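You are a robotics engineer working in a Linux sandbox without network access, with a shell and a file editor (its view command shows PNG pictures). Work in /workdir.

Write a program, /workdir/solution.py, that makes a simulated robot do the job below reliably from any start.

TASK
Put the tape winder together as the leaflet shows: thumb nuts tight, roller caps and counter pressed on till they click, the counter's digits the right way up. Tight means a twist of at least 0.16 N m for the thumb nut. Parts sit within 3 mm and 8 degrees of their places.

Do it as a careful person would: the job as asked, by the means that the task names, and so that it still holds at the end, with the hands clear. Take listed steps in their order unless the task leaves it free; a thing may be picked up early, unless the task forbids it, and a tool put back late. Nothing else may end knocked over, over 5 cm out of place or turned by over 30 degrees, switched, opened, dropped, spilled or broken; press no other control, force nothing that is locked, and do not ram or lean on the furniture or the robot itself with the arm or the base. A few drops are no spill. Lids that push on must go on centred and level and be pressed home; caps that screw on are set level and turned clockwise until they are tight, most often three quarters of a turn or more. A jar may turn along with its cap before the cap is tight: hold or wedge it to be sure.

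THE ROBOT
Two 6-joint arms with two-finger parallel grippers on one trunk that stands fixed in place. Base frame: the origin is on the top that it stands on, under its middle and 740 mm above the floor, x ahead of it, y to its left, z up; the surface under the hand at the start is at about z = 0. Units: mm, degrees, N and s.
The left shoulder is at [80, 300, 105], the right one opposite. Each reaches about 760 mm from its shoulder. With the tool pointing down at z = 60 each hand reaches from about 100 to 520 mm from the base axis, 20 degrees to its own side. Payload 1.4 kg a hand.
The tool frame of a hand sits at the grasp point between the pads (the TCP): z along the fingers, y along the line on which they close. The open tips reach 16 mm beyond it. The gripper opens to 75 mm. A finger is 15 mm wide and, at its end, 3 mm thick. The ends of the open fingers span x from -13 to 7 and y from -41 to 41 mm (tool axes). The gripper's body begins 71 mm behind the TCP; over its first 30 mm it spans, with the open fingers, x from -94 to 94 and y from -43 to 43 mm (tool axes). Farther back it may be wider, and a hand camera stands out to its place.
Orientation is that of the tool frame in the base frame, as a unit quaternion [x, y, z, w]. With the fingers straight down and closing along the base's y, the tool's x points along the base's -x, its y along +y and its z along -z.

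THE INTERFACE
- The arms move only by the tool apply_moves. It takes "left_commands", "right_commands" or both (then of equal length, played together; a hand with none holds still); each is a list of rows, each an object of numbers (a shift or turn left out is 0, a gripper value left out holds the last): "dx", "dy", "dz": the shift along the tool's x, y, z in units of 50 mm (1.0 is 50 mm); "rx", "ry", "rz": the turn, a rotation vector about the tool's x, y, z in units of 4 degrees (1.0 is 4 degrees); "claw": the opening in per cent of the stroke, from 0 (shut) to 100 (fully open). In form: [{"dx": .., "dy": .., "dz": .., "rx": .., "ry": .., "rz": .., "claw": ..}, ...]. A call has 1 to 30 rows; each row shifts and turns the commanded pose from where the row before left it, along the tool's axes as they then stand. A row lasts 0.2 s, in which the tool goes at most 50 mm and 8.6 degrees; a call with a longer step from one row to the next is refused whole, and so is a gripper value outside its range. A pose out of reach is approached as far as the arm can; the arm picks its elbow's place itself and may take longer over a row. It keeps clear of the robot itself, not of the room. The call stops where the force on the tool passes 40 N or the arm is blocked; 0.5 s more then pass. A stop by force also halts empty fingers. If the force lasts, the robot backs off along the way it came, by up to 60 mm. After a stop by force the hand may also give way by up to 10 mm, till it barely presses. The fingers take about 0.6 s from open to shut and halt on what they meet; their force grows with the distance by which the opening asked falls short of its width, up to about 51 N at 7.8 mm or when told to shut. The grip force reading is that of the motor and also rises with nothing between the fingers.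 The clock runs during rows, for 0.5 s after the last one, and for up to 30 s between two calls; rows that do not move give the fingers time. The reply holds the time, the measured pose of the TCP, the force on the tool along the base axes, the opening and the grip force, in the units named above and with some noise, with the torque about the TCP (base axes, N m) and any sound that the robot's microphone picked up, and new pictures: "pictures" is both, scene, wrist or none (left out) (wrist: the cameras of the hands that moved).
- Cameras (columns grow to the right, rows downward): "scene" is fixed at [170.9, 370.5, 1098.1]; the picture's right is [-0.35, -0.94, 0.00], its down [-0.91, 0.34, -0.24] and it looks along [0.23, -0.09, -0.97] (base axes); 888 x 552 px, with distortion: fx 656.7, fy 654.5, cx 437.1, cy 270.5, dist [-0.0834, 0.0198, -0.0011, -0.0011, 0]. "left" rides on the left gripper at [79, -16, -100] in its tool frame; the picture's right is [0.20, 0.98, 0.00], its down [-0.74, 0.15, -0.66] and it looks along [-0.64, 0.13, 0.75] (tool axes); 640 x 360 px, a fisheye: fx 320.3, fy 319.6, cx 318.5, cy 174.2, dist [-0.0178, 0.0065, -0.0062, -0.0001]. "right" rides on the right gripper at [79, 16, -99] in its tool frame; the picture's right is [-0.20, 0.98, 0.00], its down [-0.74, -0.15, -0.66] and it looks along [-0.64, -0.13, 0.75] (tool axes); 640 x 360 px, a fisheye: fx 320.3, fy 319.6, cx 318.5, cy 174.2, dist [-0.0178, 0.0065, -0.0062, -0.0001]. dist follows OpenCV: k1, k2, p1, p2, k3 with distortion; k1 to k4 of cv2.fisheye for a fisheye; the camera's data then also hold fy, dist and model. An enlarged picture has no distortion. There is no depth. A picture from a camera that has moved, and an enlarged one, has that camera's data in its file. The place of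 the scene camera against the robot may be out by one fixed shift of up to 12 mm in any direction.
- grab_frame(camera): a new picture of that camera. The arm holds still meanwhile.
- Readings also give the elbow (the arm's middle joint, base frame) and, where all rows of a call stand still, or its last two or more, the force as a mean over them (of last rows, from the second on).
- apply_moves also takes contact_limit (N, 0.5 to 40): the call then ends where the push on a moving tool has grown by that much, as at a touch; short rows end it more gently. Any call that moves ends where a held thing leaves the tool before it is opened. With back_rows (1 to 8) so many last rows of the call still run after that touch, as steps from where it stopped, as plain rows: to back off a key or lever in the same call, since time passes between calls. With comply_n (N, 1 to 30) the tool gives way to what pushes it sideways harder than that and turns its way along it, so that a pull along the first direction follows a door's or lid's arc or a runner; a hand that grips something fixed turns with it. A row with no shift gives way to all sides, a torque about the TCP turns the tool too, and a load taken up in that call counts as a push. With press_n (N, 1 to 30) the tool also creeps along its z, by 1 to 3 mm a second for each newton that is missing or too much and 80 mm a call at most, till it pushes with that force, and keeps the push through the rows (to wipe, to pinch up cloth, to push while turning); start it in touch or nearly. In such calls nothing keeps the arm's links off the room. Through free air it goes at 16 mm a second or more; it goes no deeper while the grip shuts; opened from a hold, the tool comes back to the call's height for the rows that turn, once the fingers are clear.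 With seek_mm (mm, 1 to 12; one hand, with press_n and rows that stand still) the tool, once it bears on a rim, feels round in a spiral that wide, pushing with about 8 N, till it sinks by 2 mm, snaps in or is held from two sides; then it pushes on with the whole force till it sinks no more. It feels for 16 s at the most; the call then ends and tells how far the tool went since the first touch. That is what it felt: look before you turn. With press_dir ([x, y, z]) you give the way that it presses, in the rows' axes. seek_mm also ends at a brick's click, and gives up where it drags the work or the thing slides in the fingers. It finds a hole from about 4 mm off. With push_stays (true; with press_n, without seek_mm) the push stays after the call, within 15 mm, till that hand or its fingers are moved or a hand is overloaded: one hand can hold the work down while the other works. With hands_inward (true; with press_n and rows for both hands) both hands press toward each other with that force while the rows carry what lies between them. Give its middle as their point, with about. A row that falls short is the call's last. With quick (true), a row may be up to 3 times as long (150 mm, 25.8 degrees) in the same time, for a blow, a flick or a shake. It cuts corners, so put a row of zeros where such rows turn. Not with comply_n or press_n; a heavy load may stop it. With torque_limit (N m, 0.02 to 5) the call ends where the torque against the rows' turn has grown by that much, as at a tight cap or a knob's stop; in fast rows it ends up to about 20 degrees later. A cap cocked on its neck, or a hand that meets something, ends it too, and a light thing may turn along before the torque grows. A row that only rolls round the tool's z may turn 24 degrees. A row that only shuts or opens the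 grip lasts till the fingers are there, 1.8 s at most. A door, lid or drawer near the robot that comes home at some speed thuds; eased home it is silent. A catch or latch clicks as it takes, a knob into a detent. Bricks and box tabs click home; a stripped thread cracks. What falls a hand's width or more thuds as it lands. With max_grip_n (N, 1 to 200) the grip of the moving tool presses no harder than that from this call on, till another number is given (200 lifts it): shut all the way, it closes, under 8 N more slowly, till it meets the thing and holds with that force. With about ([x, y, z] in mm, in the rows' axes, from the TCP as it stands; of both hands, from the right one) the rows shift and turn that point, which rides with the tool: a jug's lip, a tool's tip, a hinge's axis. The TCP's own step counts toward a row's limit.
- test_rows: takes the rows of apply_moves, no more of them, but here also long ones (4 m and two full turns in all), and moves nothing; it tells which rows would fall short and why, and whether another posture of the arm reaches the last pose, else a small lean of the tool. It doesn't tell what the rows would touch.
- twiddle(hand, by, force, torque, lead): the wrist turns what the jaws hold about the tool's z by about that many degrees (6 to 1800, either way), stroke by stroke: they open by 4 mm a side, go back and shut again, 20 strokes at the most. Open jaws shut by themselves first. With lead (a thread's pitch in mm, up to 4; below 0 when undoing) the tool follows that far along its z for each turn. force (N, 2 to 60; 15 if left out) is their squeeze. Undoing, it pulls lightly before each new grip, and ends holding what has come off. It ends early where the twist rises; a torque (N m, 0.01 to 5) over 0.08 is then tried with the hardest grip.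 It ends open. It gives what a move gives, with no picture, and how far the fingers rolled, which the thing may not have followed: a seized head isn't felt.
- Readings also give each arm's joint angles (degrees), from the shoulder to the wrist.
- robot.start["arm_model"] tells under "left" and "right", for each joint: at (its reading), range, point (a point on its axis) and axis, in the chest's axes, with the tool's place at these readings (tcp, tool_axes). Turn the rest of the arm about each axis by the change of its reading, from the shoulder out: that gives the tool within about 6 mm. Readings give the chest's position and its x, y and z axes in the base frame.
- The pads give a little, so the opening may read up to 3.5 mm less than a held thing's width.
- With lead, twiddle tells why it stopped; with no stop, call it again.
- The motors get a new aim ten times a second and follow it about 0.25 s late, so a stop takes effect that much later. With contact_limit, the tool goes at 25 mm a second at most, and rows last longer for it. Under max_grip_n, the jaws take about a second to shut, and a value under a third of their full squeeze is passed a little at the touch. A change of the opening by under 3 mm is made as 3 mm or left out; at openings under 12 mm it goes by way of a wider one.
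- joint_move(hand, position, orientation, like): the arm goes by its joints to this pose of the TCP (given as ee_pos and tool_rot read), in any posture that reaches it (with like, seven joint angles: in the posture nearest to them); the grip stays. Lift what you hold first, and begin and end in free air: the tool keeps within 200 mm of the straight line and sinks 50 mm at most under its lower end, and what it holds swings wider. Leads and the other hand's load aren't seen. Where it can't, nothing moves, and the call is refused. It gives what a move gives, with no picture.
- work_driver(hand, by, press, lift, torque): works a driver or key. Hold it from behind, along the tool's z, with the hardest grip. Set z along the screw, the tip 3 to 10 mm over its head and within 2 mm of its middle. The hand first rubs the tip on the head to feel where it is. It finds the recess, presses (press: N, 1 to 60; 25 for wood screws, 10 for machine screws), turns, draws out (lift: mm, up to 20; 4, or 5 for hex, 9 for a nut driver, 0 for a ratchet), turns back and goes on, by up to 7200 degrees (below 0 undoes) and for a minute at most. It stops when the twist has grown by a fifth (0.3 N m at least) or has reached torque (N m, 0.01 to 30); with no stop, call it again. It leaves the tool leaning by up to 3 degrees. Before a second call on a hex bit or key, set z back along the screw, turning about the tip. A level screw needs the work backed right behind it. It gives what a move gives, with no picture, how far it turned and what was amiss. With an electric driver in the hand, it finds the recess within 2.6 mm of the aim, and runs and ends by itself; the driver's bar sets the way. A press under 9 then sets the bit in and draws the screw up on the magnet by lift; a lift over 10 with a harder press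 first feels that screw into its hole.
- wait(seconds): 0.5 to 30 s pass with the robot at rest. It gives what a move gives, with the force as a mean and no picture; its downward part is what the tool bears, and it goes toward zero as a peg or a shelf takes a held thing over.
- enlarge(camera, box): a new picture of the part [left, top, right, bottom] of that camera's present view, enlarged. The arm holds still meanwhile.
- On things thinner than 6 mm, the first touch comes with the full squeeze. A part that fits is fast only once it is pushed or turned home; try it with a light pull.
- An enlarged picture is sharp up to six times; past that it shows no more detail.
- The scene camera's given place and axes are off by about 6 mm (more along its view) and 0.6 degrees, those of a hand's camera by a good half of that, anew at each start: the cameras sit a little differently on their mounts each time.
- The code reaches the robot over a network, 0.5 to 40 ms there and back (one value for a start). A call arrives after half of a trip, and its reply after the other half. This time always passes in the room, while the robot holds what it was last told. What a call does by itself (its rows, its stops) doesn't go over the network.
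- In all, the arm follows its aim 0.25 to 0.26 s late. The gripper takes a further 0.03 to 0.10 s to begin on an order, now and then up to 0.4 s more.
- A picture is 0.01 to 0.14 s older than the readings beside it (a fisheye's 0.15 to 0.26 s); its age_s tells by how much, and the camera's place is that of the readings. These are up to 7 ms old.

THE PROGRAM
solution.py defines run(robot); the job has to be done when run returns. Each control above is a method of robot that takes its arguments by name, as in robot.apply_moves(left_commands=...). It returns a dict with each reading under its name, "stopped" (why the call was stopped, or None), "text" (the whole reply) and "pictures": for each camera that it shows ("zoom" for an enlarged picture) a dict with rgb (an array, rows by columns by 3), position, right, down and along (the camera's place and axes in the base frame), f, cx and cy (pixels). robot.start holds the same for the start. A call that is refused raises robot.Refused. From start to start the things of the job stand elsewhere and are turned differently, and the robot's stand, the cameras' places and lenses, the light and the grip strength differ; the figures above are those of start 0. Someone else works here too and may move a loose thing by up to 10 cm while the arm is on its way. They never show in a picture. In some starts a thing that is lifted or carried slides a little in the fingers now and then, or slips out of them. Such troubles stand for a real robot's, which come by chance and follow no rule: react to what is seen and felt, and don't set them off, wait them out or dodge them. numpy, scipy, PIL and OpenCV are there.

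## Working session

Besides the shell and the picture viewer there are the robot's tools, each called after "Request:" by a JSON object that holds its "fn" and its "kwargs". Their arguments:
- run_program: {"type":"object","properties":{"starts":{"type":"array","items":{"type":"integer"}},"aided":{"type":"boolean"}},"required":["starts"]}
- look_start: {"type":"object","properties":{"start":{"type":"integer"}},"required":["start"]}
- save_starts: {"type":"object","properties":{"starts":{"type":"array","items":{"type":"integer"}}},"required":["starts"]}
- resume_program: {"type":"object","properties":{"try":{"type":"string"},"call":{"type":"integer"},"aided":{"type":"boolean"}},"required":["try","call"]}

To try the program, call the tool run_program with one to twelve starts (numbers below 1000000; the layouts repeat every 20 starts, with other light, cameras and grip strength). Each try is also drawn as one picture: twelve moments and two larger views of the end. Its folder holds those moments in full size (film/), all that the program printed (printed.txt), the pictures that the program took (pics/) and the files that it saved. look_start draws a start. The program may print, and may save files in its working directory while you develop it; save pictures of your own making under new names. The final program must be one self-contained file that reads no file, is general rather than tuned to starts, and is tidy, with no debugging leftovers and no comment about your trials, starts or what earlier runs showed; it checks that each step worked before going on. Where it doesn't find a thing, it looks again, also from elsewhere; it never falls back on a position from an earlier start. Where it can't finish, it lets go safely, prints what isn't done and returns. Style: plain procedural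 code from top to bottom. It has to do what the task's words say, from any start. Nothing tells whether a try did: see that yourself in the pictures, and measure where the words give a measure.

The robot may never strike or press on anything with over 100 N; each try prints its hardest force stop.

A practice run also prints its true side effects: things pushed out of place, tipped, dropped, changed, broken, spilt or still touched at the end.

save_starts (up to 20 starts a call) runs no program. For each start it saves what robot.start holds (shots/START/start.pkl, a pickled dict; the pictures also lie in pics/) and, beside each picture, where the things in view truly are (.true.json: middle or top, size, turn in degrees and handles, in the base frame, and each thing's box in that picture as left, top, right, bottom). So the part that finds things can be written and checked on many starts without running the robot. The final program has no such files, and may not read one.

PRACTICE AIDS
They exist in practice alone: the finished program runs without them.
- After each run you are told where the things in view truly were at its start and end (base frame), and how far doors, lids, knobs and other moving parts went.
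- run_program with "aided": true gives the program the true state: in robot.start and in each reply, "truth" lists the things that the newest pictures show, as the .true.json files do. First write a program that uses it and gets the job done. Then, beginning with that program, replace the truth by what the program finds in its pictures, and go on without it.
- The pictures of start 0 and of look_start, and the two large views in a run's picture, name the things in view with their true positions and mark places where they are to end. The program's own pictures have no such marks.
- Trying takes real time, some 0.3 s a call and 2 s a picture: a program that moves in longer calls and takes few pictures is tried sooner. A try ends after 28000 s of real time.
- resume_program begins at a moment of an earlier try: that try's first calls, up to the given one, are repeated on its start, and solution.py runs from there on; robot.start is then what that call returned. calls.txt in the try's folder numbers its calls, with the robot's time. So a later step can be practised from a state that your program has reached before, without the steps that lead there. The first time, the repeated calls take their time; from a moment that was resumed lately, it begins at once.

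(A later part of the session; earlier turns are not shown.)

```bash
cd /workdir; sed -n 18,52p src/p2.py; cat src/p3.py src/p4.py
```

```text
    finer = forward(q)
    finer[:3, 3] = reply['left_ee_pos']
    if q[2] > 35:
        q = inverse(finer)
    S.q = q if S.aim is None else q - BACKLASH * np.clip((S.aim - q) / FRICTION, -1, 1)
    S.tool = true_pose(S.q)
    S.gap = reply['left_finger_gap']
    S.clicked |= 'snap' in reply['text']
    S.reply = reply


def row_towards(T):
    """The row that takes the commanded pose to T, in the finest steps that the robot takes."""
    x = np.round(untwist(inv(S.command) @ T) / ROW_GRAIN) * ROW_GRAIN
    S.command = S.command @ twist(x)
    return dict(zip(('dx', 'dy', 'dz', 'rx', 'ry', 'rz'), (x / ROW_UNITS).tolist()))


def command(aims, step=25, **options):
    """Leads the commanded joint angles through the aims, in rows of at most step mm."""
    rows = []
    for aim in aims:
        length = max(np.linalg.norm((forward(aim) - forward(S.aim))[:3, 3]), 3 * np.abs(aim - S.aim).sum())
        rows += [row_towards(forward(q)) for q in np.linspace(S.aim, aim, int(length / step) + 2)[1:]]
        S.aim = aim
    for first in range(0, len(rows), 30):
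        take_in(S.robot.apply_moves(left_commands=rows[first:first + 30], **options))
        if S.reply['stopped']:
            S.aim, S.command = S.q, forward(S.q)
            raise Stop(S.reply['stopped'])
        if 'out of reach' in S.reply['text']:
            S.aim = S.q
            anchor()
            raise Trouble('the arm fell short')


# ---------------------------------------------------------------- finding the camera, the base and the arm's errors

def park_right_arm():
    """Draws the idle right hand back from the work."""
    position = np.array(S.reply['right_ee_pos'])
    axes = Rotation.from_quat(S.reply['right_tool_rot']).as_matrix()
    way = np.array([210, -330, max(position[2], 150)]) - position
    count = int(np.linalg.norm(way) / 25) + 1
    row = dict(zip(('dx', 'dy', 'dz'), (axes.T @ way / count / 50).tolist()))
    take_in(S.robot.apply_moves(right_commands=[row] * count))


def calibrate_camera():
    """Finds how the camera sits on the hand from pictures of the fingers."""
    pictures = []
    for gap in (9, 41, 75):
        set_claw(gap)
        pictures.append(place_camera(box_picture(190, 80, 450, 280), np.eye(4)))

    def edges_of(picture, T):
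        edges = np.vstack(picture.fingers.edges)
        return edges[in_frame(picture, project(picture, apply(T, edges[:, :3])))]

    T, share = fit_edges(pictures, edges_of, np.eye(4), (3, 3, 3, 0.35, 0.35, 0.35),
                         (45, 35, 25, 16, 10, 6, 4, 3, 2), np.eye(4))
    note('fingers', untwist(T), share)
    if share > 0.6:
        S.mount = inv(T) @ S.mount
    return share > 0.6


def best_rectangle(points, votes, half_x, half_y):
    """The pose at which a rectangle covers the most votes in a view from above, and their mean there."""
    cells = np.array([(x, y, 0) for x in range(2 - half_x, half_x, 4) for y in range(2 - half_y, half_y, 4)])
    scores = np.array([correlate(votes, apply(turn(2, yaw), cells), 1, 4) for yaw in range(0, 180, 3)])
    yaw, row, column = np.unravel_index(scores.argmax(), scores.shape)
    return shift(*points[row, column, :2], 0) @ turn(2, 3 * yaw), scores.max()


def guess_base(picture):
    """Rough poses of the base from the green of its plate, both ways round."""
    points, colours, seen = view_from_above(picture, middle_of_view(picture), 380, 13, 4)
    logs = np.log((colours + 8) / (np.percentile(colours[seen], 70, axis=0) + 8))
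    green = seen & (logs[..., 1] - logs[..., 0] > 0.17) & (logs[..., 1] - logs[..., 2] > 0.02)
    T, score = best_rectangle(points, green - 0.4 * (seen & ~green & (logs.mean(-1) > -0.8)), 135, 80)
    return [T, T @ turn(2, 180)] if score > 0.15 else []


def place_base(T):
    S.base.pose = T
    for thing in S.things:
        if thing.seat is not None:
            thing.pose = T @ thing.seat


def find_base(picture):
    """The base's pose in a picture, wherever it has got to, or None."""
    before, fits = S.base.pose, []
    for guess in guess_base(picture) + [before] * bool(S.things):
        place_base(guess)
        T, _ = fit_thing(picture, S.base, guess, (30, 30, 30, 6, 6, 6), 20)
        place_base(T)
        fits.append(fit_thing(picture, S.base, T, (30, 30, 30, 6, 6, 6), 8))
    note('base guesses', [share for _, share in fits])
    place_base(before)
    T, share = max(fits, key=lambda fit: fit[1], default=(None, 0))
    return T if share > 0.55 else None


def search_base():
    """Looks round for the base and returns the picture that shows it."""
    for angle, distance, z, tilt in ((0, 250, 200, 20), (-15, 210, 190, 16), (15, 320, 220, 25), (-40, 250, 200, 20),
                                     (40, 250, 200, 20), (0, 370, 220, 28)):
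        travel(hand_pose(polar(angle, distance, z), angle, tilt))
        picture = wide_picture()
        T = find_base(picture)
        if T is not None:
            place_base(T)
            return picture
    raise Trouble('the winder base was not found')


def fit_arm(sightings):
    """Fits the joints' offsets and flex, and the base's pose, to sightings of the base from several postures."""
    first = true_pose(sightings[0][0]) @ sightings[0][1]
    level = shift(*first[:2, 3], 0) @ turn(2, heading(first[:3, 0]))
    loads = [weights(q) for q, _ in sightings]
    usual_flex = np.array([0, 0.09, 0.08, 0.6, 0.5, 0])
    spread = np.r_[1e-3, [4] * 5, 1e-3, 0.05, 0.1, 0.5, 0.7, 1e-3, 40, 40, 3, 0.02, 0.02, 10, [0.15] * 3, [0.3] * 3]

    def misfit(x):
        x = x * spread
        to_base, mount = inv(level @ twist(x[12:18])), twist(x[18:])
        return np.concatenate([untwist(to_base @ forward(q + x[:6] + (usual_flex + x[6:12]) * load) @ mount @ seen)
                               / (0.5, 0.5, 0.4, 0.1, 0.1, 0.15) for (q, seen), load in zip(sightings, loads)])

    result = least_squares(lambda x: np.r_[misfit(x), x], np.zeros(24), loss='soft_l1', f_scale=2, max_nfev=25)
    x = result.x * spread
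    S.offset, S.flex, S.base.pose = x[:6], usual_flex + x[6:12], level @ twist(x[12:18])
    S.tool = true_pose(S.q)
    note('arm', len(sightings), x[:12], 'rms', misfit(result.x).reshape(-1, 6).std(0)) if len(sightings) > 10 else 0
    return twist(x[18:])


def pose_looking_at(point, yaw, tilt, distance):
    """The tool's pose from which the camera sees the point at a distance, well clear of the fingers."""
    T = hand_pose((0, 0, 0), yaw, tilt)
    return shift(*(point - apply(T @ S.mount, distance * np.array([0, -0.42, 0.91])))) @ T


def calibrate_arm():
    """Looks at the base from many postures to learn how far the joint readings are from the truth."""
    loose = (10, 10, 10, 3, 3, 3)
    picture = search_base()
    sightings = [(picture.q, inv(picture.tool) @ S.base.pose)]
    fit_arm(sightings)
    for x, yaw, tilt, distance in ((0, 0, 20, 260), (40, -35, 15, 240), (-40, -45, 32, 250), (-50, 0, 40, 230),
                                   (-40, 40, 30, 230), (30, 45, 18, 230), (70, 10, 5, 200), (60, -60, 20, 210),
                                   (-60, -15, 20, 200), (0, 15, 35, 280)):
        point = apply(S.base.pose, (x, 0, 20))
        T = pose_looking_at(point, bearing(point) + yaw, tilt, distance)
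        travel(true_pose(raised(T, 125)))
        picture = wide_picture()
        T = swing_onto_edges(picture, S.base, S.base.pose, 6 if len(sightings) < 5 else 2)
        T, share = fit_thing(picture, S.base, T, loose, 7)
        if share > 0.55:
            sightings.append((picture.q, inv(picture.tool) @ T))
            mount = fit_arm(sightings)
    if len(sightings) < 6:
        raise Trouble('the base was not seen well enough to guide the arm')
    S.mount = mount @ S.mount
    note(len(sightings), 'base', untwist(S.base.pose))
    S.things.append(S.base)
    plate = apply(T, [(x, y, PLATE_HEIGHT) for x in range(-120, 121, 10) for y in range(-70, 71, 10)])
    pixels = project(picture, plate)
    S.balance = PLATE_COLOUR / np.median(sample(picture.image, pixels[in_frame(picture, pixels)]), axis=0)


def begin(robot):
    vars(S).clear()
    S.robot, S.held, S.started, S.things, S.trays, S.clicked = robot, None, None, [], {}, False
    S.aim, S.offset, S.flex, S.bias, S.balance = None, np.zeros(6), np.zeros(6), np.zeros(6), np.ones(3)
    S.base = SimpleNamespace(name='winder base', form=BASE, reach=157, pose=np.eye(4), seat=None)
    take_in(robot.start)
    S.aim, S.command = S.q, forward(S.q)
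    camera = robot.start['pictures']['left']
    seat = shift(*camera['position'])
    seat[:3, :3] = Rotation.from_matrix(np.c_[camera['right'], camera['down'], camera['along']]).as_matrix()
    S.mount = inv(S.tool) @ seat
    S.lens = as_picture(camera)
    park_right_arm()
    travel(true_pose(raised(hand_pose(S.tool[:3, 3], bearing(S.tool[:3, 3]), 20), 200)))
    for angle in (25, 50, -20, 0):
        travel(hand_pose(polar(angle, 250, 200), angle, 20))
        if calibrate_camera():
            return
    raise Trouble('the fingers were not seen clearly')


# ---------------------------------------------------------------- finding the parts

def new_part(name, pose, share):
    return SimpleNamespace(name=name, pose=pose, seat=None, share=share, **vars(KINDS[name]))


def colour_misfit(picture, part, T):
    """How unlike its kind a part at T is in colour."""
    points = apply(T, part.patch)
    pixels = project(picture, points)
    seen = in_frame(picture, pixels) & unhidden(picture, points, part)
    return np.median(colour_gap(sample(picture.image, pixels[seen]), part.colour)) if seen.mean() > 0.3 else 9


def middle(part):
    return apply(part.pose, (0, 0, part.height / 2))


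def lowest(form, T):
    return apply(T, outer_points(form))[:, 2].min()


def resting_poses(name, angle, floors):
    """The ways in which a kind of part can rest on floors, leaning by an angle."""
    sort, square = KINDS[name], name == 'counter'
    turns = [turn(2, way) @ turn(1, angle) @ turn(2, spin)
             for way in range(0, 360, 12 if square or 45 <= angle <= 90 else 40 if angle % 180 else 360)
             for spin in range(0, 360, 90 if square and angle % 180 else 360)]
    return [shift(0, 0, floor - lowest(sort.form, T)) @ T for T in turns for floor in floors]


def along_sight(picture, points, z):
    """Where the lines of sight through the points pass a height."""
    rays = points - picture.eye
    return picture.eye + rays * (z - picture.eye[2]) / rays[..., 2:]


def sighted_at(picture, point, sort, T):
    """A pose moved sideways till the middle of the part's upper side is in line with a point."""
    centre = apply(T, (0, 0, sort.patch[0, 2]))
    return shift(*along_sight(picture, point, centre[2]) - centre) @ T


def guess_parts(picture, name, poses):
    """Parts of a kind at rough poses, the likeliest first. Tile by tile of the view from above, the picture is
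    compared with the colour and the edges that each of the given poses would show there."""
    sort, guesses = KINDS[name], []
    level, step = TRAY_FLOOR + sort.patch[0, 2], 1.25 if sort.reach < 40 else 2
    for tile in middle_of_view(picture) + [(x, y, level) for x in range(-240, 241, 120) for y in range(-240, 241, 120)]:
        points, colours, seen = view_from_above(picture, tile, 70 + 1.5 * sort.reach, level, step)
        seen[seen] = past_fingers(picture, points[seen], 3)
        inner = seen & (np.abs(points - tile).max(-1) < 61)
        alike = seen & (colour_gap(colours, sort.colour) < 1.3)
        directions = edge_directions(colours, 0.9) * seen[..., None]
        for pose in poses if (inner & alike).sum() > 20 else []:
            T = sighted_at(picture, tile, sort, pose)
            eye = apply(inv(T), picture.eye)
            edges = outline(sort.form, eye)
            edges = edges[~hidden(edges[:, :3], eye, sort.form.solids, -0.3)]
            spots, ends, patch = (along_sight(picture, apply(T, p), level) - tile
                                  for p in (edges[:, :3], edges[:, :3] + 0.1 * edges[:, 3:], sort.patch))
            along = doubled(*((ends - spots) / np.linalg.norm(ends - spots + 1e-9, axis=1, keepdims=True)).T[:2])
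            score = sum(correlate(directions[..., k], spots, along[:, k], step) for k in (0, 1))
            score *= correlate(alike, patch, 1, step) > 0.55
            peaks = inner & (score > 0.2) & (score == cv2.dilate(score, np.ones((15, 15))))
            guesses += [(value, point, pose) for value, point in zip(score[peaks], points[peaks])]
    guesses.sort(key=lambda guess: -guess[0])
    parts = [new_part(name, sighted_at(picture, point, sort, pose), value) for value, point, pose in guesses[:200]]
    return [part for part in parts if is_new(part)]


def fit_loose(picture, part, leeway, tipping, slack):
    """Fits a loose part whose height and lean are known so well. A crank is also tried with its knob turned to the
    darkest place."""
    spread = (max(leeway, 5), max(leeway, 5), leeway, tipping, tipping, 6 if part.keyed else 0.01)
    fits = [fit_thing(picture, part, part.pose if tipping > 1 else upright(part.pose), spread, slack)]
    if part.name == 'crank flange':
        knob = post(*KNOB, 0, 4, 16)[:, :3]
        T = min((fits[0][0] @ turn(2, yaw) for yaw in range(0, 360, 2)),
                key=lambda T: sample(picture.image, project(picture, apply(T, knob))).mean())
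        fits += [fit_thing(picture, part, T @ turn(2, yaw), spread, 2) for yaw in (0, -8, 8)]
    return max(fits, key=lambda fit: fit[1])


def over_plate(T):
    return (np.abs(apply(inv(S.base.pose), T[:3, 3])[:2]) < (135, 80)).all()


def over_leaflet(T):
    x, y, _ = apply(inv(S.base.pose), T[:3, 3])
    return abs(x) < 300 and y > 215


def spot_parts(picture, name):
    """The upright parts of a kind that a picture shows on the trays, each with the share of its edges that are seen."""
    tried = []
    for part in guess_parts(picture, name, resting_poses(name, 0, [TRAY_FLOOR])):
        if len(tried) < 8 and all(apart(part.pose, other.pose) > part.reach for other in tried if other.share > 0.8):
            part.pose, part.share = fit_loose(picture, part, 2, 0.2, 2.5)
            tried.append(part)
    return [part for part in tried if part.share > 0.55 and colour_misfit(picture, part, part.pose) < 1.2]


def examine(guesses):
    """Takes a close picture of a place, fits the best guesses for each way of resting there, and returns the one
    that explains most of the picture's edges, or None."""
    picture = close_picture(apply(guesses[0].pose, outer_points(guesses[0].form)), 25)
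    tried, fits = [], []
    for part in guesses:
        alike = [T for T in tried if abs(lean(T) - lean(part.pose)) < 1]
        if len(alike) < (8 if part.keyed else 4) and all(angle_between(T, part.pose) > 20 or apart(T, part.pose) > 6
                                                        for T in alike):
            tried.append(part.pose)
            part.pose, part.share = fit_loose(picture, part, 15, 6, 3.5)
            note('   stray?', part.name, middle(part), 'lean', lean(tried[-1]), lean(part.pose), part.share, len(visible_edges(picture, part, part.pose)), colour_misfit(picture, part, part.pose))
            if part.share > 0.55 and colour_misfit(picture, part, part.pose) < 1.5 and is_new(part):
                fits.append(part)
    return max(fits, default=None, key=lambda part: (part.share - 0.45 + 0.05 * (lean(part.pose) < 4)) *
               len(visible_edges(picture, part, part.pose))**0.5)


def spot_stray(picture, name):
    """A part of a kind that is not known yet, however it lies, or None."""
    sort, found = KINDS[name], []
    floors = (3, 22, 45) if sort.reach > 27 else (7,) if name == 'counter' else (7, 40)
    guesses = sorted((part for angle in (0, *sort.leans)
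                      for part in guess_parts(picture, name, resting_poses(name, angle, floors))), key=lambda part: -part.share)
    for _ in range(3):
        if guesses and not any(part and part.share > 0.75 for part in found):
            spots = along_sight(picture, np.array([middle(part) for part in guesses]), 10)
            here = np.linalg.norm(spots - spots[0], axis=1) < sort.reach
            found.append(examine([part for part, near in zip(guesses, here) if near]))
            guesses = [part for part, near in zip(guesses, here) if not near]
    return max(filter(None, found), default=None, key=lambda part: part.share)


def is_new(part):
    """Whether a part is none of the known ones, nor a drawing on the leaflet."""
    if over_leaflet(part.pose) or middle(part)[2] < -5:
        return False
    return all(np.linalg.norm(middle(part) - middle(other)) > 0.6 * part.reach for other in S.things[1:])


def look_towards(point, distance=290):
    """Brings the camera over a point, or as near to that as the arm can, and takes a wide picture."""
    least = np.interp(radius(point), (300, 700), (14, 33))
    poses = [pose_looking_at(point, bearing(point), tilt, distance) for tilt in np.arange(least, max(least, 26) + 1, 3)]
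    travel(true_pose(raised(next((T for T in poses if readings_for(T) is not None), poses[0]), 130)))
    return wide_picture()


def known(name):
    return [thing for thing in S.things if thing.name == name]


def forget(part):
    S.things = [thing for thing in S.things if thing is not part]


def tray_views():
    return apply(S.base.pose, [(-285, 40, 0), (285, 20, 0), (-285, 120, 0), (285, 110, 0)])


def find_tray(picture, side):
    """Updates the pose of the left or right tray from its colour."""
    points, colours, seen = view_from_above(picture, middle_of_view(picture), 300, 8, 4)
    seen[seen] = unhidden(picture, points[seen])
    votes = seen * (1.5 * (colour_gap(colours, TRAY_COLOURS[side]) < (0.9, 0.6)[side]) - 0.5)
    T, score = best_rectangle(points, votes, 122, 122)
    note('tray', untwist(T), score)
    if score > 0.3 or side not in S.trays:
        S.trays[side] = T


def off_rims(points):
    """How far points lie beside the trays' rims."""
    return np.min([np.abs(np.abs(apply(inv(T), points)[..., :2]).max(-1) - 119) - 5 for T in S.trays.values()], axis=0)


def survey():
    """Looks for the parts on both sides of the base, and keeps the best seen where there seem to be too many."""
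    for number, point in enumerate(tray_views()):
        picture = look_towards(point)
        found = [part for name in KINDS for part in spot_parts(picture, name)]
        for part in sorted(found, key=lambda part: -part.share - part.reach / 200):
            if all(apart(part.pose, other.pose) > 0.8 * (part.reach + other.reach) for other in S.things[1:]):
                S.things.append(part)
                note('found', part.name, part.pose[:3, 3], heading(part.pose[:3, 0]), part.share)
                if len(known(part.name)) > sum(job.name == part.name for job in JOBS):
                    forget(min(known(part.name), key=lambda other: other.share))
        if number < 2:
            find_tray(picture, number)


def search(name, near):
    """Looks for one more part of a kind: near a point first, then on the trays and all round the base."""
    around = apply(S.base.pose, [(x, y, 0) for x, y in ((0, 0), (-130, 130), (130, 130), (200, -120), (0, -150),
                                                        (-200, -150), (420, 60), (-380, -100))])
    for point in [near] + sorted([*tray_views(), *around], key=lambda point: np.linalg.norm(point - near)):
        part = spot_stray(look_towards(np.r_[point[:2], 0]), name)
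        if part:
            S.things.append(part)
            return
    raise Trouble('a ' + name + ' was not found')
```

```bash
cd /workdir; cat src/p5.py; cat src/p6.py
```

```text
# ---------------------------------------------------------------- planning a grasp

SET_DOWN_TILTS = range(-43, 42, 4)


def grasp_pose(part, yaw, tilt, side=0):
    """The tool's pose with a standing or leaning part's axis between the pads and the fingertips at the part's height
    for that, or with a fallen part's thickest place between the pads."""
    T = hand_pose((0, 0, 0), yaw, tilt, side)
    tips = apply(T, [(x, y * grip_width(part, yaw) / 2, 16) for x in (-6, 7) for y in (-1, 1)])[:, 2].min()
    if fallen(part):
        place = apply(part.pose, (0, 0, 0.6 * part.height)) - apply(T, (0, 0, 10))
        return shift(*place[:2], max(place[2], lowest(part.form, part.pose) + 2.5 - tips)) @ T
    pinch = apply(T, (0.6 + 0.15 * (tilt - 20), 0, 16))
    return part.pose @ turn(2, -heading(part.pose[:3, 0])) @ shift(-pinch[0], -pinch[1], part.grip_z - tips) @ T


def fallen(part):
    return lean(part.pose) > 33


def grip_width(part, yaw):
    """The part's width between fingers that face along yaw."""
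    if part.name == 'counter':
        return 32 if abs(turn(2, yaw)[:3, 1] @ part.pose[:3, 1]) > 0.7 else 40
    return 24 if 'flange' in part.name else 2 * part.reach


def within_reach(T, spare=10):
    """Whether the arm reaches T with something to spare."""
    outward = polar(bearing(T[:3, 3]), spare, 0) - polar(0, 0, 0)
    return all(readings_for(shift(*way) @ T) is not None for way in (outward + (0, 0, 6), -outward))


def awkwardness(T, room):
    """A cost for working at T with that much room round the hand."""
    away = abs(wrap(heading(T[:3, 1]) - 90 - bearing(T[:3, 3])))
    return away / 10 + away**2 / 1000 + 1.5 * max(0, 16 - room) if room > 4 else np.inf


def grasp_cost(part, T, yaw):
    """A cost for taking a part with the tool at T, which grows where a fingertip comes down near a tray's rim."""
    gap = min(75, grip_width(part, yaw) + 18)
    tips = apply(T, [(x, side * (gap / 2 + 2), 17) for x in (-6, 7) for side in (-1, 1)])
    near_rim = max(0, 8 - off_rims(tips).min()) * (tips[:, 2].min() < RIM_HEIGHT + 4)
    return awkwardness(T, clearance(T, gap, part)) + 3 * near_rim if within_reach(T) else np.inf


def off_upright(part, T):
    """How far a part at T is from standing; a ring may stand on either end."""
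    return min(lean(T), 180 - lean(T)) if part.name in ('full roll', 'empty core', 'guide roller') else lean(T)


def plan_placing(part, grip, width, job):
    """The cost of the best way to seat a part that is held so, and its turn on the seat."""
    options = []
    for spin in [0] if part.keyed else range(0, 360, 10):
        T = S.base.pose @ job.seat @ turn(2, spin) @ inv(grip)
        swung = [S.base.pose @ job.seat @ turn(2, spin + side * job.swing) @ inv(grip) for side in (-1, 1)]
        poses = [shift(0, 0, z) @ P for P in [T] + swung for z in (0, job.top + 10)]
        if all(within_reach(P) for P in poses):
            room = min(clearance(T, width + 12, part), clearance(shift(0, 0, job.mouth) @ T, width, part))
            options.append((awkwardness(T, room) + 3 * (not all(within_reach(P, 20) for P in poses)), spin))
    return min(options, default=(np.inf, None))


def plan_grasp(part, job, steepest):
    """The best yaw, tilt and sideways tilt to take a part for a job, or just to move it, or None."""
    yaws = bearing(part.pose[:3, 3]) + np.arange(-70, 71, 10)
    if part.name == 'counter':
        yaws = heading(part.pose[:3, 0]) + np.arange(0, 360, 90)
    options = []
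    for tilt in range(10, steepest + 1, 3):
        for yaw in yaws:
            for side in (0, -5, 5, -10, 10) if part.name == 'counter' else (0,):
                cost = grasp_cost(part, grasp_pose(part, yaw, tilt, side), yaw)
                options.append((cost + 0.5 * abs(tilt - 16) + 0.7 * abs(side), yaw, tilt, side))
    best, choice = np.inf, None
    for cost, yaw, tilt, side in sorted(options):
        if cost < best and job:
            grip = inv(grasp_pose(part, yaw, tilt)) @ part.pose
            cost += plan_placing(part, grip, grip_width(part, yaw), job)[0]
        if cost < best:
            best, choice = cost, (yaw, tilt, side)
    note('plan', part.name, choice, best)
    return choice


def plan_righting(part):
    """The best yaw, tilt and sideways tilt to take a fallen part so that the hand can turn it upright, or None."""
    yaws = bearing(part.pose[:3, 3]) + np.arange(-60, 61, 15)
    if lean(part.pose) < 160:
        yaws = heading(part.pose[:3, 2]) + np.array([0, 180])
    elif part.name == 'counter':
        yaws = heading(part.pose[:3, 0]) + np.arange(0, 360, 90)
    options = []
    for yaw in yaws:
        for tilt in range(-40, 46, 5):
            for side in range(-30, 31, 10):
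                T = grasp_pose(part, yaw, tilt, side)
                cost = grasp_cost(part, T, yaw)
                if cost < np.inf:
                    left = min(off_upright(part, hand_pose((0, 0, 0), 0, turned_to) @ inv(T) @ part.pose)
                               for turned_to in SET_DOWN_TILTS)
                    options.append((max(left, 15) + 0.3 * cost + abs(side) + 5 * (tilt < 0), yaw, tilt, side))
    note('righting', part.name, min(options, default=None))
    return min(options)[1:] if options else None


def plan_setting_down():
    """The tool's pose that sets the held part on the table in front of the base, as nearly upright as it can, and
    facing as it will on the base if that matters."""
    options = []
    for spot in apply(S.base.pose, [(x, y, 0) for x in (40, -20, -80, -140) for y in (-150, -175)]):
        for away in (-50, -25, 0, 25, 50):
            for tilt in SET_DOWN_TILTS:
                T = hand_pose((0, 0, 0), bearing(spot) + away, tilt)
                floor = min(lowest(S.held.form, T @ S.grip), apply(T, [(-6, 0, 17), (7, 0, 17)])[:, 2].min() - 1)
                T = shift(*spot[:2] - (T @ S.grip)[:2, 3], -floor) @ T
                askew = S.held.keyed * abs(heading((inv(S.base.pose) @ T @ S.grip)[:3, 0]))
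                cost = off_upright(S.held, T @ S.grip) + 0.05 * abs(away) + 0.07 * askew + 0.02 * radius(spot)
                options.append((cost, T))
    for _, T in sorted(options, key=lambda option: option[0]):
        if within_reach(T) and clearance(T, S.width + 12) > 6 and way_clearance(shift(0, 0, 22) @ T) > 6:
            return T
    raise Trouble('there is no place to set the ' + S.held.name + ' down')


def job(name, place, z, mouth, inside, play, top=0, cant=0, swing=0):
    """Where a part goes on the base. Its foot meets its guide at the height mouth, with that much play, is on the
    guide below the height inside, and has to clear the height top before. It is offered with a cant, and needs room
    for a swing to both sides. The job keeps the heights as counted from the seat."""
    return SimpleNamespace(name=name, seat=shift(*place, z), mouth=mouth - z, inside=inside - z, play=play,
                           top=max(mouth, top) - z, cant=cant, swing=swing)


JOBS = ([job('counter', SOCKET, 14, 21.85, 19.5, 1.1)] +
        [job('lower flange', place, 17.5, 67.1, 65, 1.5) for place in SPINDLES] +
        [job('empty core', SPINDLES[1], 20.5, 37.5, 35, 1.1, top=67, cant=8),
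         job('full roll', SPINDLES[0], 20.5, 37.5, 35, 1.1, top=67, cant=8),
         job('upper flange', SPINDLES[0], 40.7, 67.1, 65, 1.5),
         job('crank flange', SPINDLES[1], 40.7, 67.1, 65, 1.5)] +
        [job('thumb nut', place, 58.3, 67.1, 66.7, 1, swing=40) for place in SPINDLES] +
        [job('guide roller', place, 17.5, 51.9, 49.5, 1.1) for place in PINS] +
        [job('roller cap', place, 44, 51.9, 50.9, 1) for place in PINS])


# ---------------------------------------------------------------- taking a part

def joint_shifts(point, goal):
    """The turns of the waist, shoulder and wrist that bring a point on the hand to a goal, and the way in mm
    that each of them makes up."""
    carried = apply(inv(S.tool), point)
    joints = np.eye(6)[[0, 1, 3]]
    rates = np.array([apply(true_pose(S.q + 0.1 * unit), carried) - point for unit in joints]).T / 0.1
    turns = np.linalg.solve(rates, goal - point)
    return turns[:, None] * joints, turns * np.linalg.norm(rates, axis=0)


def settle(point, goal, tolerances):
    """Brings a point on the hand to a goal. Joints stick and jump, so each one that is too far off backs away and
    creeps in from the same side every time, until it comes to rest near enough."""
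    carried = apply(inv(S.tool), point)
    for _ in range(4):
        turns, ways = joint_shifts(apply(S.tool, carried), goal)
        off = np.abs(ways) > tolerances
        if not off.any():
            return
        moving = turns[off].any(0)
        goal_q = S.q + turns[off].sum(0)
        end = goal_q + moving * (FRICTION + BACKLASH + S.bias)
        start = end - moving * (2 * (FRICTION + BACKLASH) + RUN_UP)
        run_up = [end - moving * RUN_UP * share for share in np.linspace(0.9, 0, 7)]
        command([start, start] + run_up + [end], 12)
        S.bias = np.clip(S.bias + 0.5 * moving * (goal_q - S.q), -0.5, 0.5)
        note('   settle', ways, '->', joint_shifts(apply(S.tool, carried), goal)[1], S.bias)


def look_at_loose(part, slack):
    """Updates a loose part's pose from a close picture; tells whether it was seen there."""
    picture = close_picture(apply(part.pose, outer_points(part.form)), 2.5 * slack + 10)
    T, share = fit_loose(picture, part, 2.5, 0.2, slack) if lean(part.pose) < 4 else (None, 0)
    if share < 0.7:
        leaning = fit_loose(picture, part, 5, 5, slack)
        T, share = leaning if leaning[1] > share + 0.08 else (T, share)
    seen = share > 0.55 and colour_misfit(picture, part, T) < 2.2
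    note('loose', part.name, T[:3, 3], 'moved', T[:3, 3] - part.pose[:3, 3], 'lean', lean(T), share, colour_misfit(picture, part, T)) if share else 0
    if seen:
        part.pose = T
    return seen


def follow(part, slack):
    """Updates a loose part's pose; if it has gone, looks for it and gives up this try."""
    if not look_at_loose(part, slack):
        forget(part)
        rise(40)
        search(part.name, part.pose[:3, 3])
        raise Trouble('the ' + part.name + ' was not where it had been')


def look_in_hand():
    """Updates the held part's pose in the fingers; it may have slid, swung or been rolled by the pads."""
    part, spin = S.held, 2 if S.held.keyed else 0.01
    expected = S.tool @ S.grip
    picture = close_picture(apply(expected, outer_points(part.form)), 25)
    T, share = fit_thing(picture, part, expected, (2, 2, 2, 2, 2, spin), 2.5)
    pinch = hand_pose(apply(S.tool, (0, 0, 10)), heading(S.tool[:3, 1]) - 90, 0)
    for slide in (shift(0, 0, 5), shift(0, 0, -6), turn(1, 10), turn(1, -10), turn(0, 7), turn(0, -7), turn(1, 22),
                  turn(1, -22), shift(0, 0, 10)):
        if share < 0.75:
            other = fit_thing(picture, part, pinch @ slide @ inv(pinch) @ expected, (3, 2, 4, 4, 6, 2 * spin), 3)
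            T, share = other if other[1] > share + 0.05 else (T, share)
    note('held', part.name, untwist(inv(expected) @ T), share)
    if share < 0.5 or not holding():
        raise Trouble('the ' + part.name + ' was not seen in the fingers')
    S.grip = inv(S.tool) @ T


def holding():
    return S.width - 5 < S.gap < S.width + 3


def take(part, yaw, tilt, side):
    S.width, was_fallen = grip_width(part, yaw), fallen(part)
    set_claw(S.width + 18)
    T = grasp_pose(part, yaw, tilt, side)
    travel(true_pose(raised(T, T[2, 3] + part.height - part.grip_z + 18)))
    follow(part, 6)
    if fallen(part) != was_fallen:
        raise Trouble('the ' + part.name + ' does not lie as it seemed to')
    T = grasp_pose(part, yaw, tilt, side)
    steer([raised(T, T[2, 3] + 16), need(shift(0, 0, 4) @ T)], step=12)
    for _ in range(3):
        follow(part, 3)
        goal = grasp_pose(part, yaw, tilt, side)[:3, 3]
        ways = joint_shifts(S.tool[:3, 3], goal)[1]
        if (np.abs(ways) < 2).all():
            break
        settle(S.tool[:3, 3], goal, (1.8, 1.4, 1.6))
        if (np.abs(ways) < 7).all():
            break
    note('grasp miss', untwist(inv(S.tool) @ grasp_pose(part, yaw, tilt, side)))
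    set_claw(0, part.squeeze)
    note('gap', S.gap, S.width, S.reply['left_finger_force'])
    if not holding():
        set_claw(S.width + 18)
        raise Trouble('the fingers did not close on the ' + part.name)
    if not part.keyed:
        part.pose = part.pose @ turn(2, heading(part.pose[:3, :3].T @ S.tool[:3, 1]) - 90)
    S.held, S.grip = part, inv(S.tool) @ part.pose
    S.grip = shift(0, -apply(S.grip, (0, 0, part.grip_z + 5))[1], 0) @ S.grip


def lift():
    """Lifts the held part clear, also of any spindle or pin that it may be on."""
    foot = S.tool @ S.grip
    rise(max(25, (78 - foot[2, 3]) * over_plate(foot)))


def let_go():
    """Opens the fingers, takes them clear and returns the part that they held."""
    part = S.held
    relax()
    part.pose, S.held = S.tool @ S.grip, None
    set_claw(S.width + 12)
    rise(40)
    return part


def set_down():
    """Sets the held part on the table and returns it."""
    T = plan_setting_down()
    note('set down', T[:3, 3], lean(T @ S.grip))
    travel(true_pose(raised(T, T[2, 3] + 25)))
    steer([need(shift(0, 0, 10) @ T), need(shift(0, 0, 2) @ T)], step=5)
    bear((0, 0, -1.5))
    return let_go()


# ---------------------------------------------------------------- putting a part on

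def look_at_base():
    """Updates the poses of the base and of all that is on it, and returns the picture."""
    picture = box_picture(130, 0, 510, 230)
    T, share = fit_thing(picture, S.base, upright(S.base.pose), (3, 3, 1.5, 0.3, 0.3, 1), 3)
    if share < 0.6:
        wider = fit_thing(picture, S.base, upright(S.base.pose), (10, 10, 2, 0.3, 0.3, 4), 9)
        T, share = wider if wider[1] > share + 0.04 else (T, share)
    note('base', untwist(inv(upright(S.base.pose)) @ T), share)
    if share < 0.42:
        rise(40)
        search_base()
        raise Trouble('the base was not where it had been')
    place_base(T)
    return picture


def look_at_work():
    """Updates the poses of the base and of the held part."""
    expected = S.tool @ S.grip
    T, share = fit_thing(look_at_base(), S.held, expected, (0.5, 0.5, 0.5, 0.5, 0.5, 0.5), 1.5)
    note('held?', untwist(inv(expected) @ T), share)
    if share < 0.6 or np.abs(untwist(inv(expected) @ T)).max() > 0.35 or not holding():
        look_in_hand()


def over_seat(job, spin, height, cant=0):
    """The tool's pose with the held part at a height over its seat, canted towards the hand."""
    return S.base.pose @ job.seat @ shift(0, 0, height) @ turn(2, spin) @ turn(1, -cant) @ inv(S.grip)


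def off_seat(job):
    """The held part's pose as seen from its seat."""
    return inv(S.base.pose @ job.seat) @ S.tool @ S.grip


def way_to_mouth(job):
    """A canted ring aims a little short, so that its low side dips past the hub's edge."""
    aim = apply(S.base.pose @ job.seat, (0, 0, job.mouth)) - 0.2 * job.cant * (S.tool @ S.grip)[:3, 0]
    return joint_shifts((S.tool @ S.grip)[:3, 3], aim)


def line_up(job, spin):
    """Brings the held part to where the shoulder alone will lower it onto its guide."""
    steer([need(over_seat(job, spin, job.mouth + 9, job.cant))], step=10)
    for _ in range(6):
        look_at_work()
        turns, ways = way_to_mouth(job)
        askew = angle_between(S.tool, over_seat(job, spin, 0, job.cant))
        note('line up', ways, 'askew', askew)
        if askew > 3:
            steer([need(over_seat(job, spin, job.mouth + 9, job.cant))], step=10)
        elif np.hypot(ways[0], ways[2]) < job.play and ways[1] > 1:
            return
        else:
            goal = true_pose(S.q + turns[0] + turns[2] + turns[1] * (1 - 7 / ways[1])) @ S.grip
            settle((S.tool @ S.grip)[:3, 3], goal[:3, 3], (0.6 * job.play, 3, 0.6 * job.play))
    raise Trouble('the ' + job.name + ' could not be lined up')


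def bear(*forces):
    """Leads the joints so that the held part pushes with each of these forces in turn."""
    leads = [lead_for(S.q, force, S.grip[:3, 3]) for force in forces]
    command([S.q + lead + FRICTION * np.clip(lead, -1, 1) for lead in leads for _ in range(3)], step=12)


def relax():
    command([S.q] * 2, step=12)


def on_guide(job):
    x, y, z = off_seat(job)[:3, 3]
    return z < job.inside and np.hypot(x, y) < 1.2 + 0.6 * (job.inside - z)


def put_on(job):
    """Carries the held part to its guide and lowers it onto that."""
    lift()
    look_in_hand()
    spin = plan_placing(S.held, S.grip, S.gap, job)[1]
    if spin is None:
        raise Trouble('the ' + job.name + ' cannot be put on as it lies in the fingers')
    travel(true_pose(raised(over_seat(job, spin, job.top + 16), 0)))
    look_at_work()
    if job.top > job.mouth:
        steer([need(over_seat(job, spin, job.top + 7))], step=10)
    for _ in range(6):
        line_up(job, spin)
        turns, ways = way_to_mouth(job)
        steer([S.q + turns[1] * (1 + 8 / ways[1])], step=3)
        for force in (4, 6, 6):
            if job.cant and (force == 4 or off_seat(job)[2, 3] > job.inside - 2.5):
                bear(2.5 * (S.tool @ S.grip)[:3, 0] + (0, 0, -force))
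                note('   bear', untwist(off_seat(job)))
        if off_seat(job)[2, 3] > job.inside - 2.5:
            look_at_work()
        note('lowered', untwist(off_seat(job)), 'inside', job.inside, S.reply['left_contact_force'])
        if on_guide(job):
            return
    raise Trouble('the ' + job.name + ' did not find its guide')


def spin_on_seat(job):
    return heading(off_seat(job)[:3, 0])


def slide_home(job):
    """Lowers the held part along its guide, and jiggles it where it sticks."""
    spin = 0 if S.held.keyed else spin_on_seat(job)
    for _ in range(9):
        height = off_seat(job)[2, 3]
        heights = np.linspace(height, max(height - 14, 0), 4)[1:]
        steer([need(over_seat(job, spin, z)) for z in heights], step=5, pause=False, push=(0, 0, -3))
        note('down', untwist(off_seat(job)), S.reply['left_contact_force'])
        if off_seat(job)[2, 3] < 2:
            return
        if off_seat(job)[2, 3] > height - 2:
            bear((3, 0, -2), (-3, 0, -2), (0, 3, -2), (0, -3, -2), (0, 0, -2))


def press_home(job):
    """Presses the held part down, harder and harder, till it clicks."""
    spin = 0 if S.held.keyed else spin_on_seat(job)
    steer([need(over_seat(job, spin, max(off_seat(job)[2, 3] - 4, 1)))], step=5, pause=False, push=(0, 0, -3))
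    set_claw(0)
    for force in (10, 16, 21, 26, 30, 34, 37, 42):
        if S.clicked:
            return
        bear((0, 0, -force))
        note('press', force, S.reply['left_contact_force'], untwist(off_seat(job)))
    if not S.clicked:
        raise Trouble('the ' + job.name + ' did not click')


def stroke_ends(job, spin):
    """How far the hand can swing round the held nut to both sides."""
    def free(spin):
        return all(within_reach(T) and clearance(T, S.width + 12, S.held) > 4
                   for T in (over_seat(job, spin, 0), over_seat(job, spin, job.mouth)))

    first = last = spin
    while first < spin + 60 and free(first + 10):
        first += 10
    while last > spin - 60 and free(last - 10):
        last -= 10
    return first, last


def regrip(job, grip, spin, height, force):
    """Opens the fingers, swings them back round the nut and shuts them again."""
    relax()
    set_claw(S.width + 12)
    S.grip = grip
    spins = np.linspace(spin - (spin - spin_on_seat(job)) % 360, spin, 14)[1:]
    steer([need(over_seat(job, turned_to, height)) for turned_to in spins], pause=False)
    set_claw(0, force)
    S.grip = inv(S.tool) @ S.base.pose @ job.seat @ shift(0, 0, height) @ turn(2, spin)
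    if not holding():
        raise Trouble('the fingers did not close on the thumb nut')


def screw_home(job):
    """Turns the held nut clockwise, stroke by stroke, till it resists at its seat, and then tightens it."""
    grip, spin, height = S.grip, spin_on_seat(job), off_seat(job)[2, 3]
    first, last = stroke_ends(job, spin)
    set_claw(0, 14)
    for stroke in range(int(4000 / max(first - last, 40))):
        try:
            steer([need(over_seat(job, turned_to, height)) for turned_to in np.arange(spin - 5, last - 1, -5)],
                  pause=False, push=(0, 0, -3), torque_limit=0.18)
            height -= THREAD_PITCH * (spin - last) / 360
            resists = False
        except Stop:
            resists = 'torque' in S.reply['stopped']
        if resists or stroke % 4 == 0:
            relax()
            look_at_work()
            note('stroke', stroke, first - last, 'expected', height, untwist(off_seat(job)), resists)
            height = off_seat(job)[2, 3]
        if (resists or height < -0.2) and height < 1:
            regrip(job, grip, spin_on_seat(job) + max(wrap(first - 10 - spin_on_seat(job)), 1), height, 40)
            if tighten(job, height, last):
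                return
        spin = first
        regrip(job, grip, spin, height, 14)
    raise Trouble('the thumb nut did not come tight')


def tighten(job, height, last):
    """Turns the nut on in small steps till the twist is well over what is asked, or the stroke is used up."""
    spin = spin_on_seat(job)
    for turned_to in spin - np.arange(1.5, min((spin - last) % 360, 45), 1.5):
        steer([need(over_seat(job, turned_to, height))], pause=False, push=(0, 0, -2))
        twist_on_nut = S.reply['left_wrist_torque'][2]
        note('   tighten', turned_to, spin_on_seat(job), twist_on_nut, (S.aim - S.q)[5])
        if twist_on_nut > TIGHT and (S.q - S.aim)[5] * STIFFNESS[5] > TIGHT:
            return True
    return False
```

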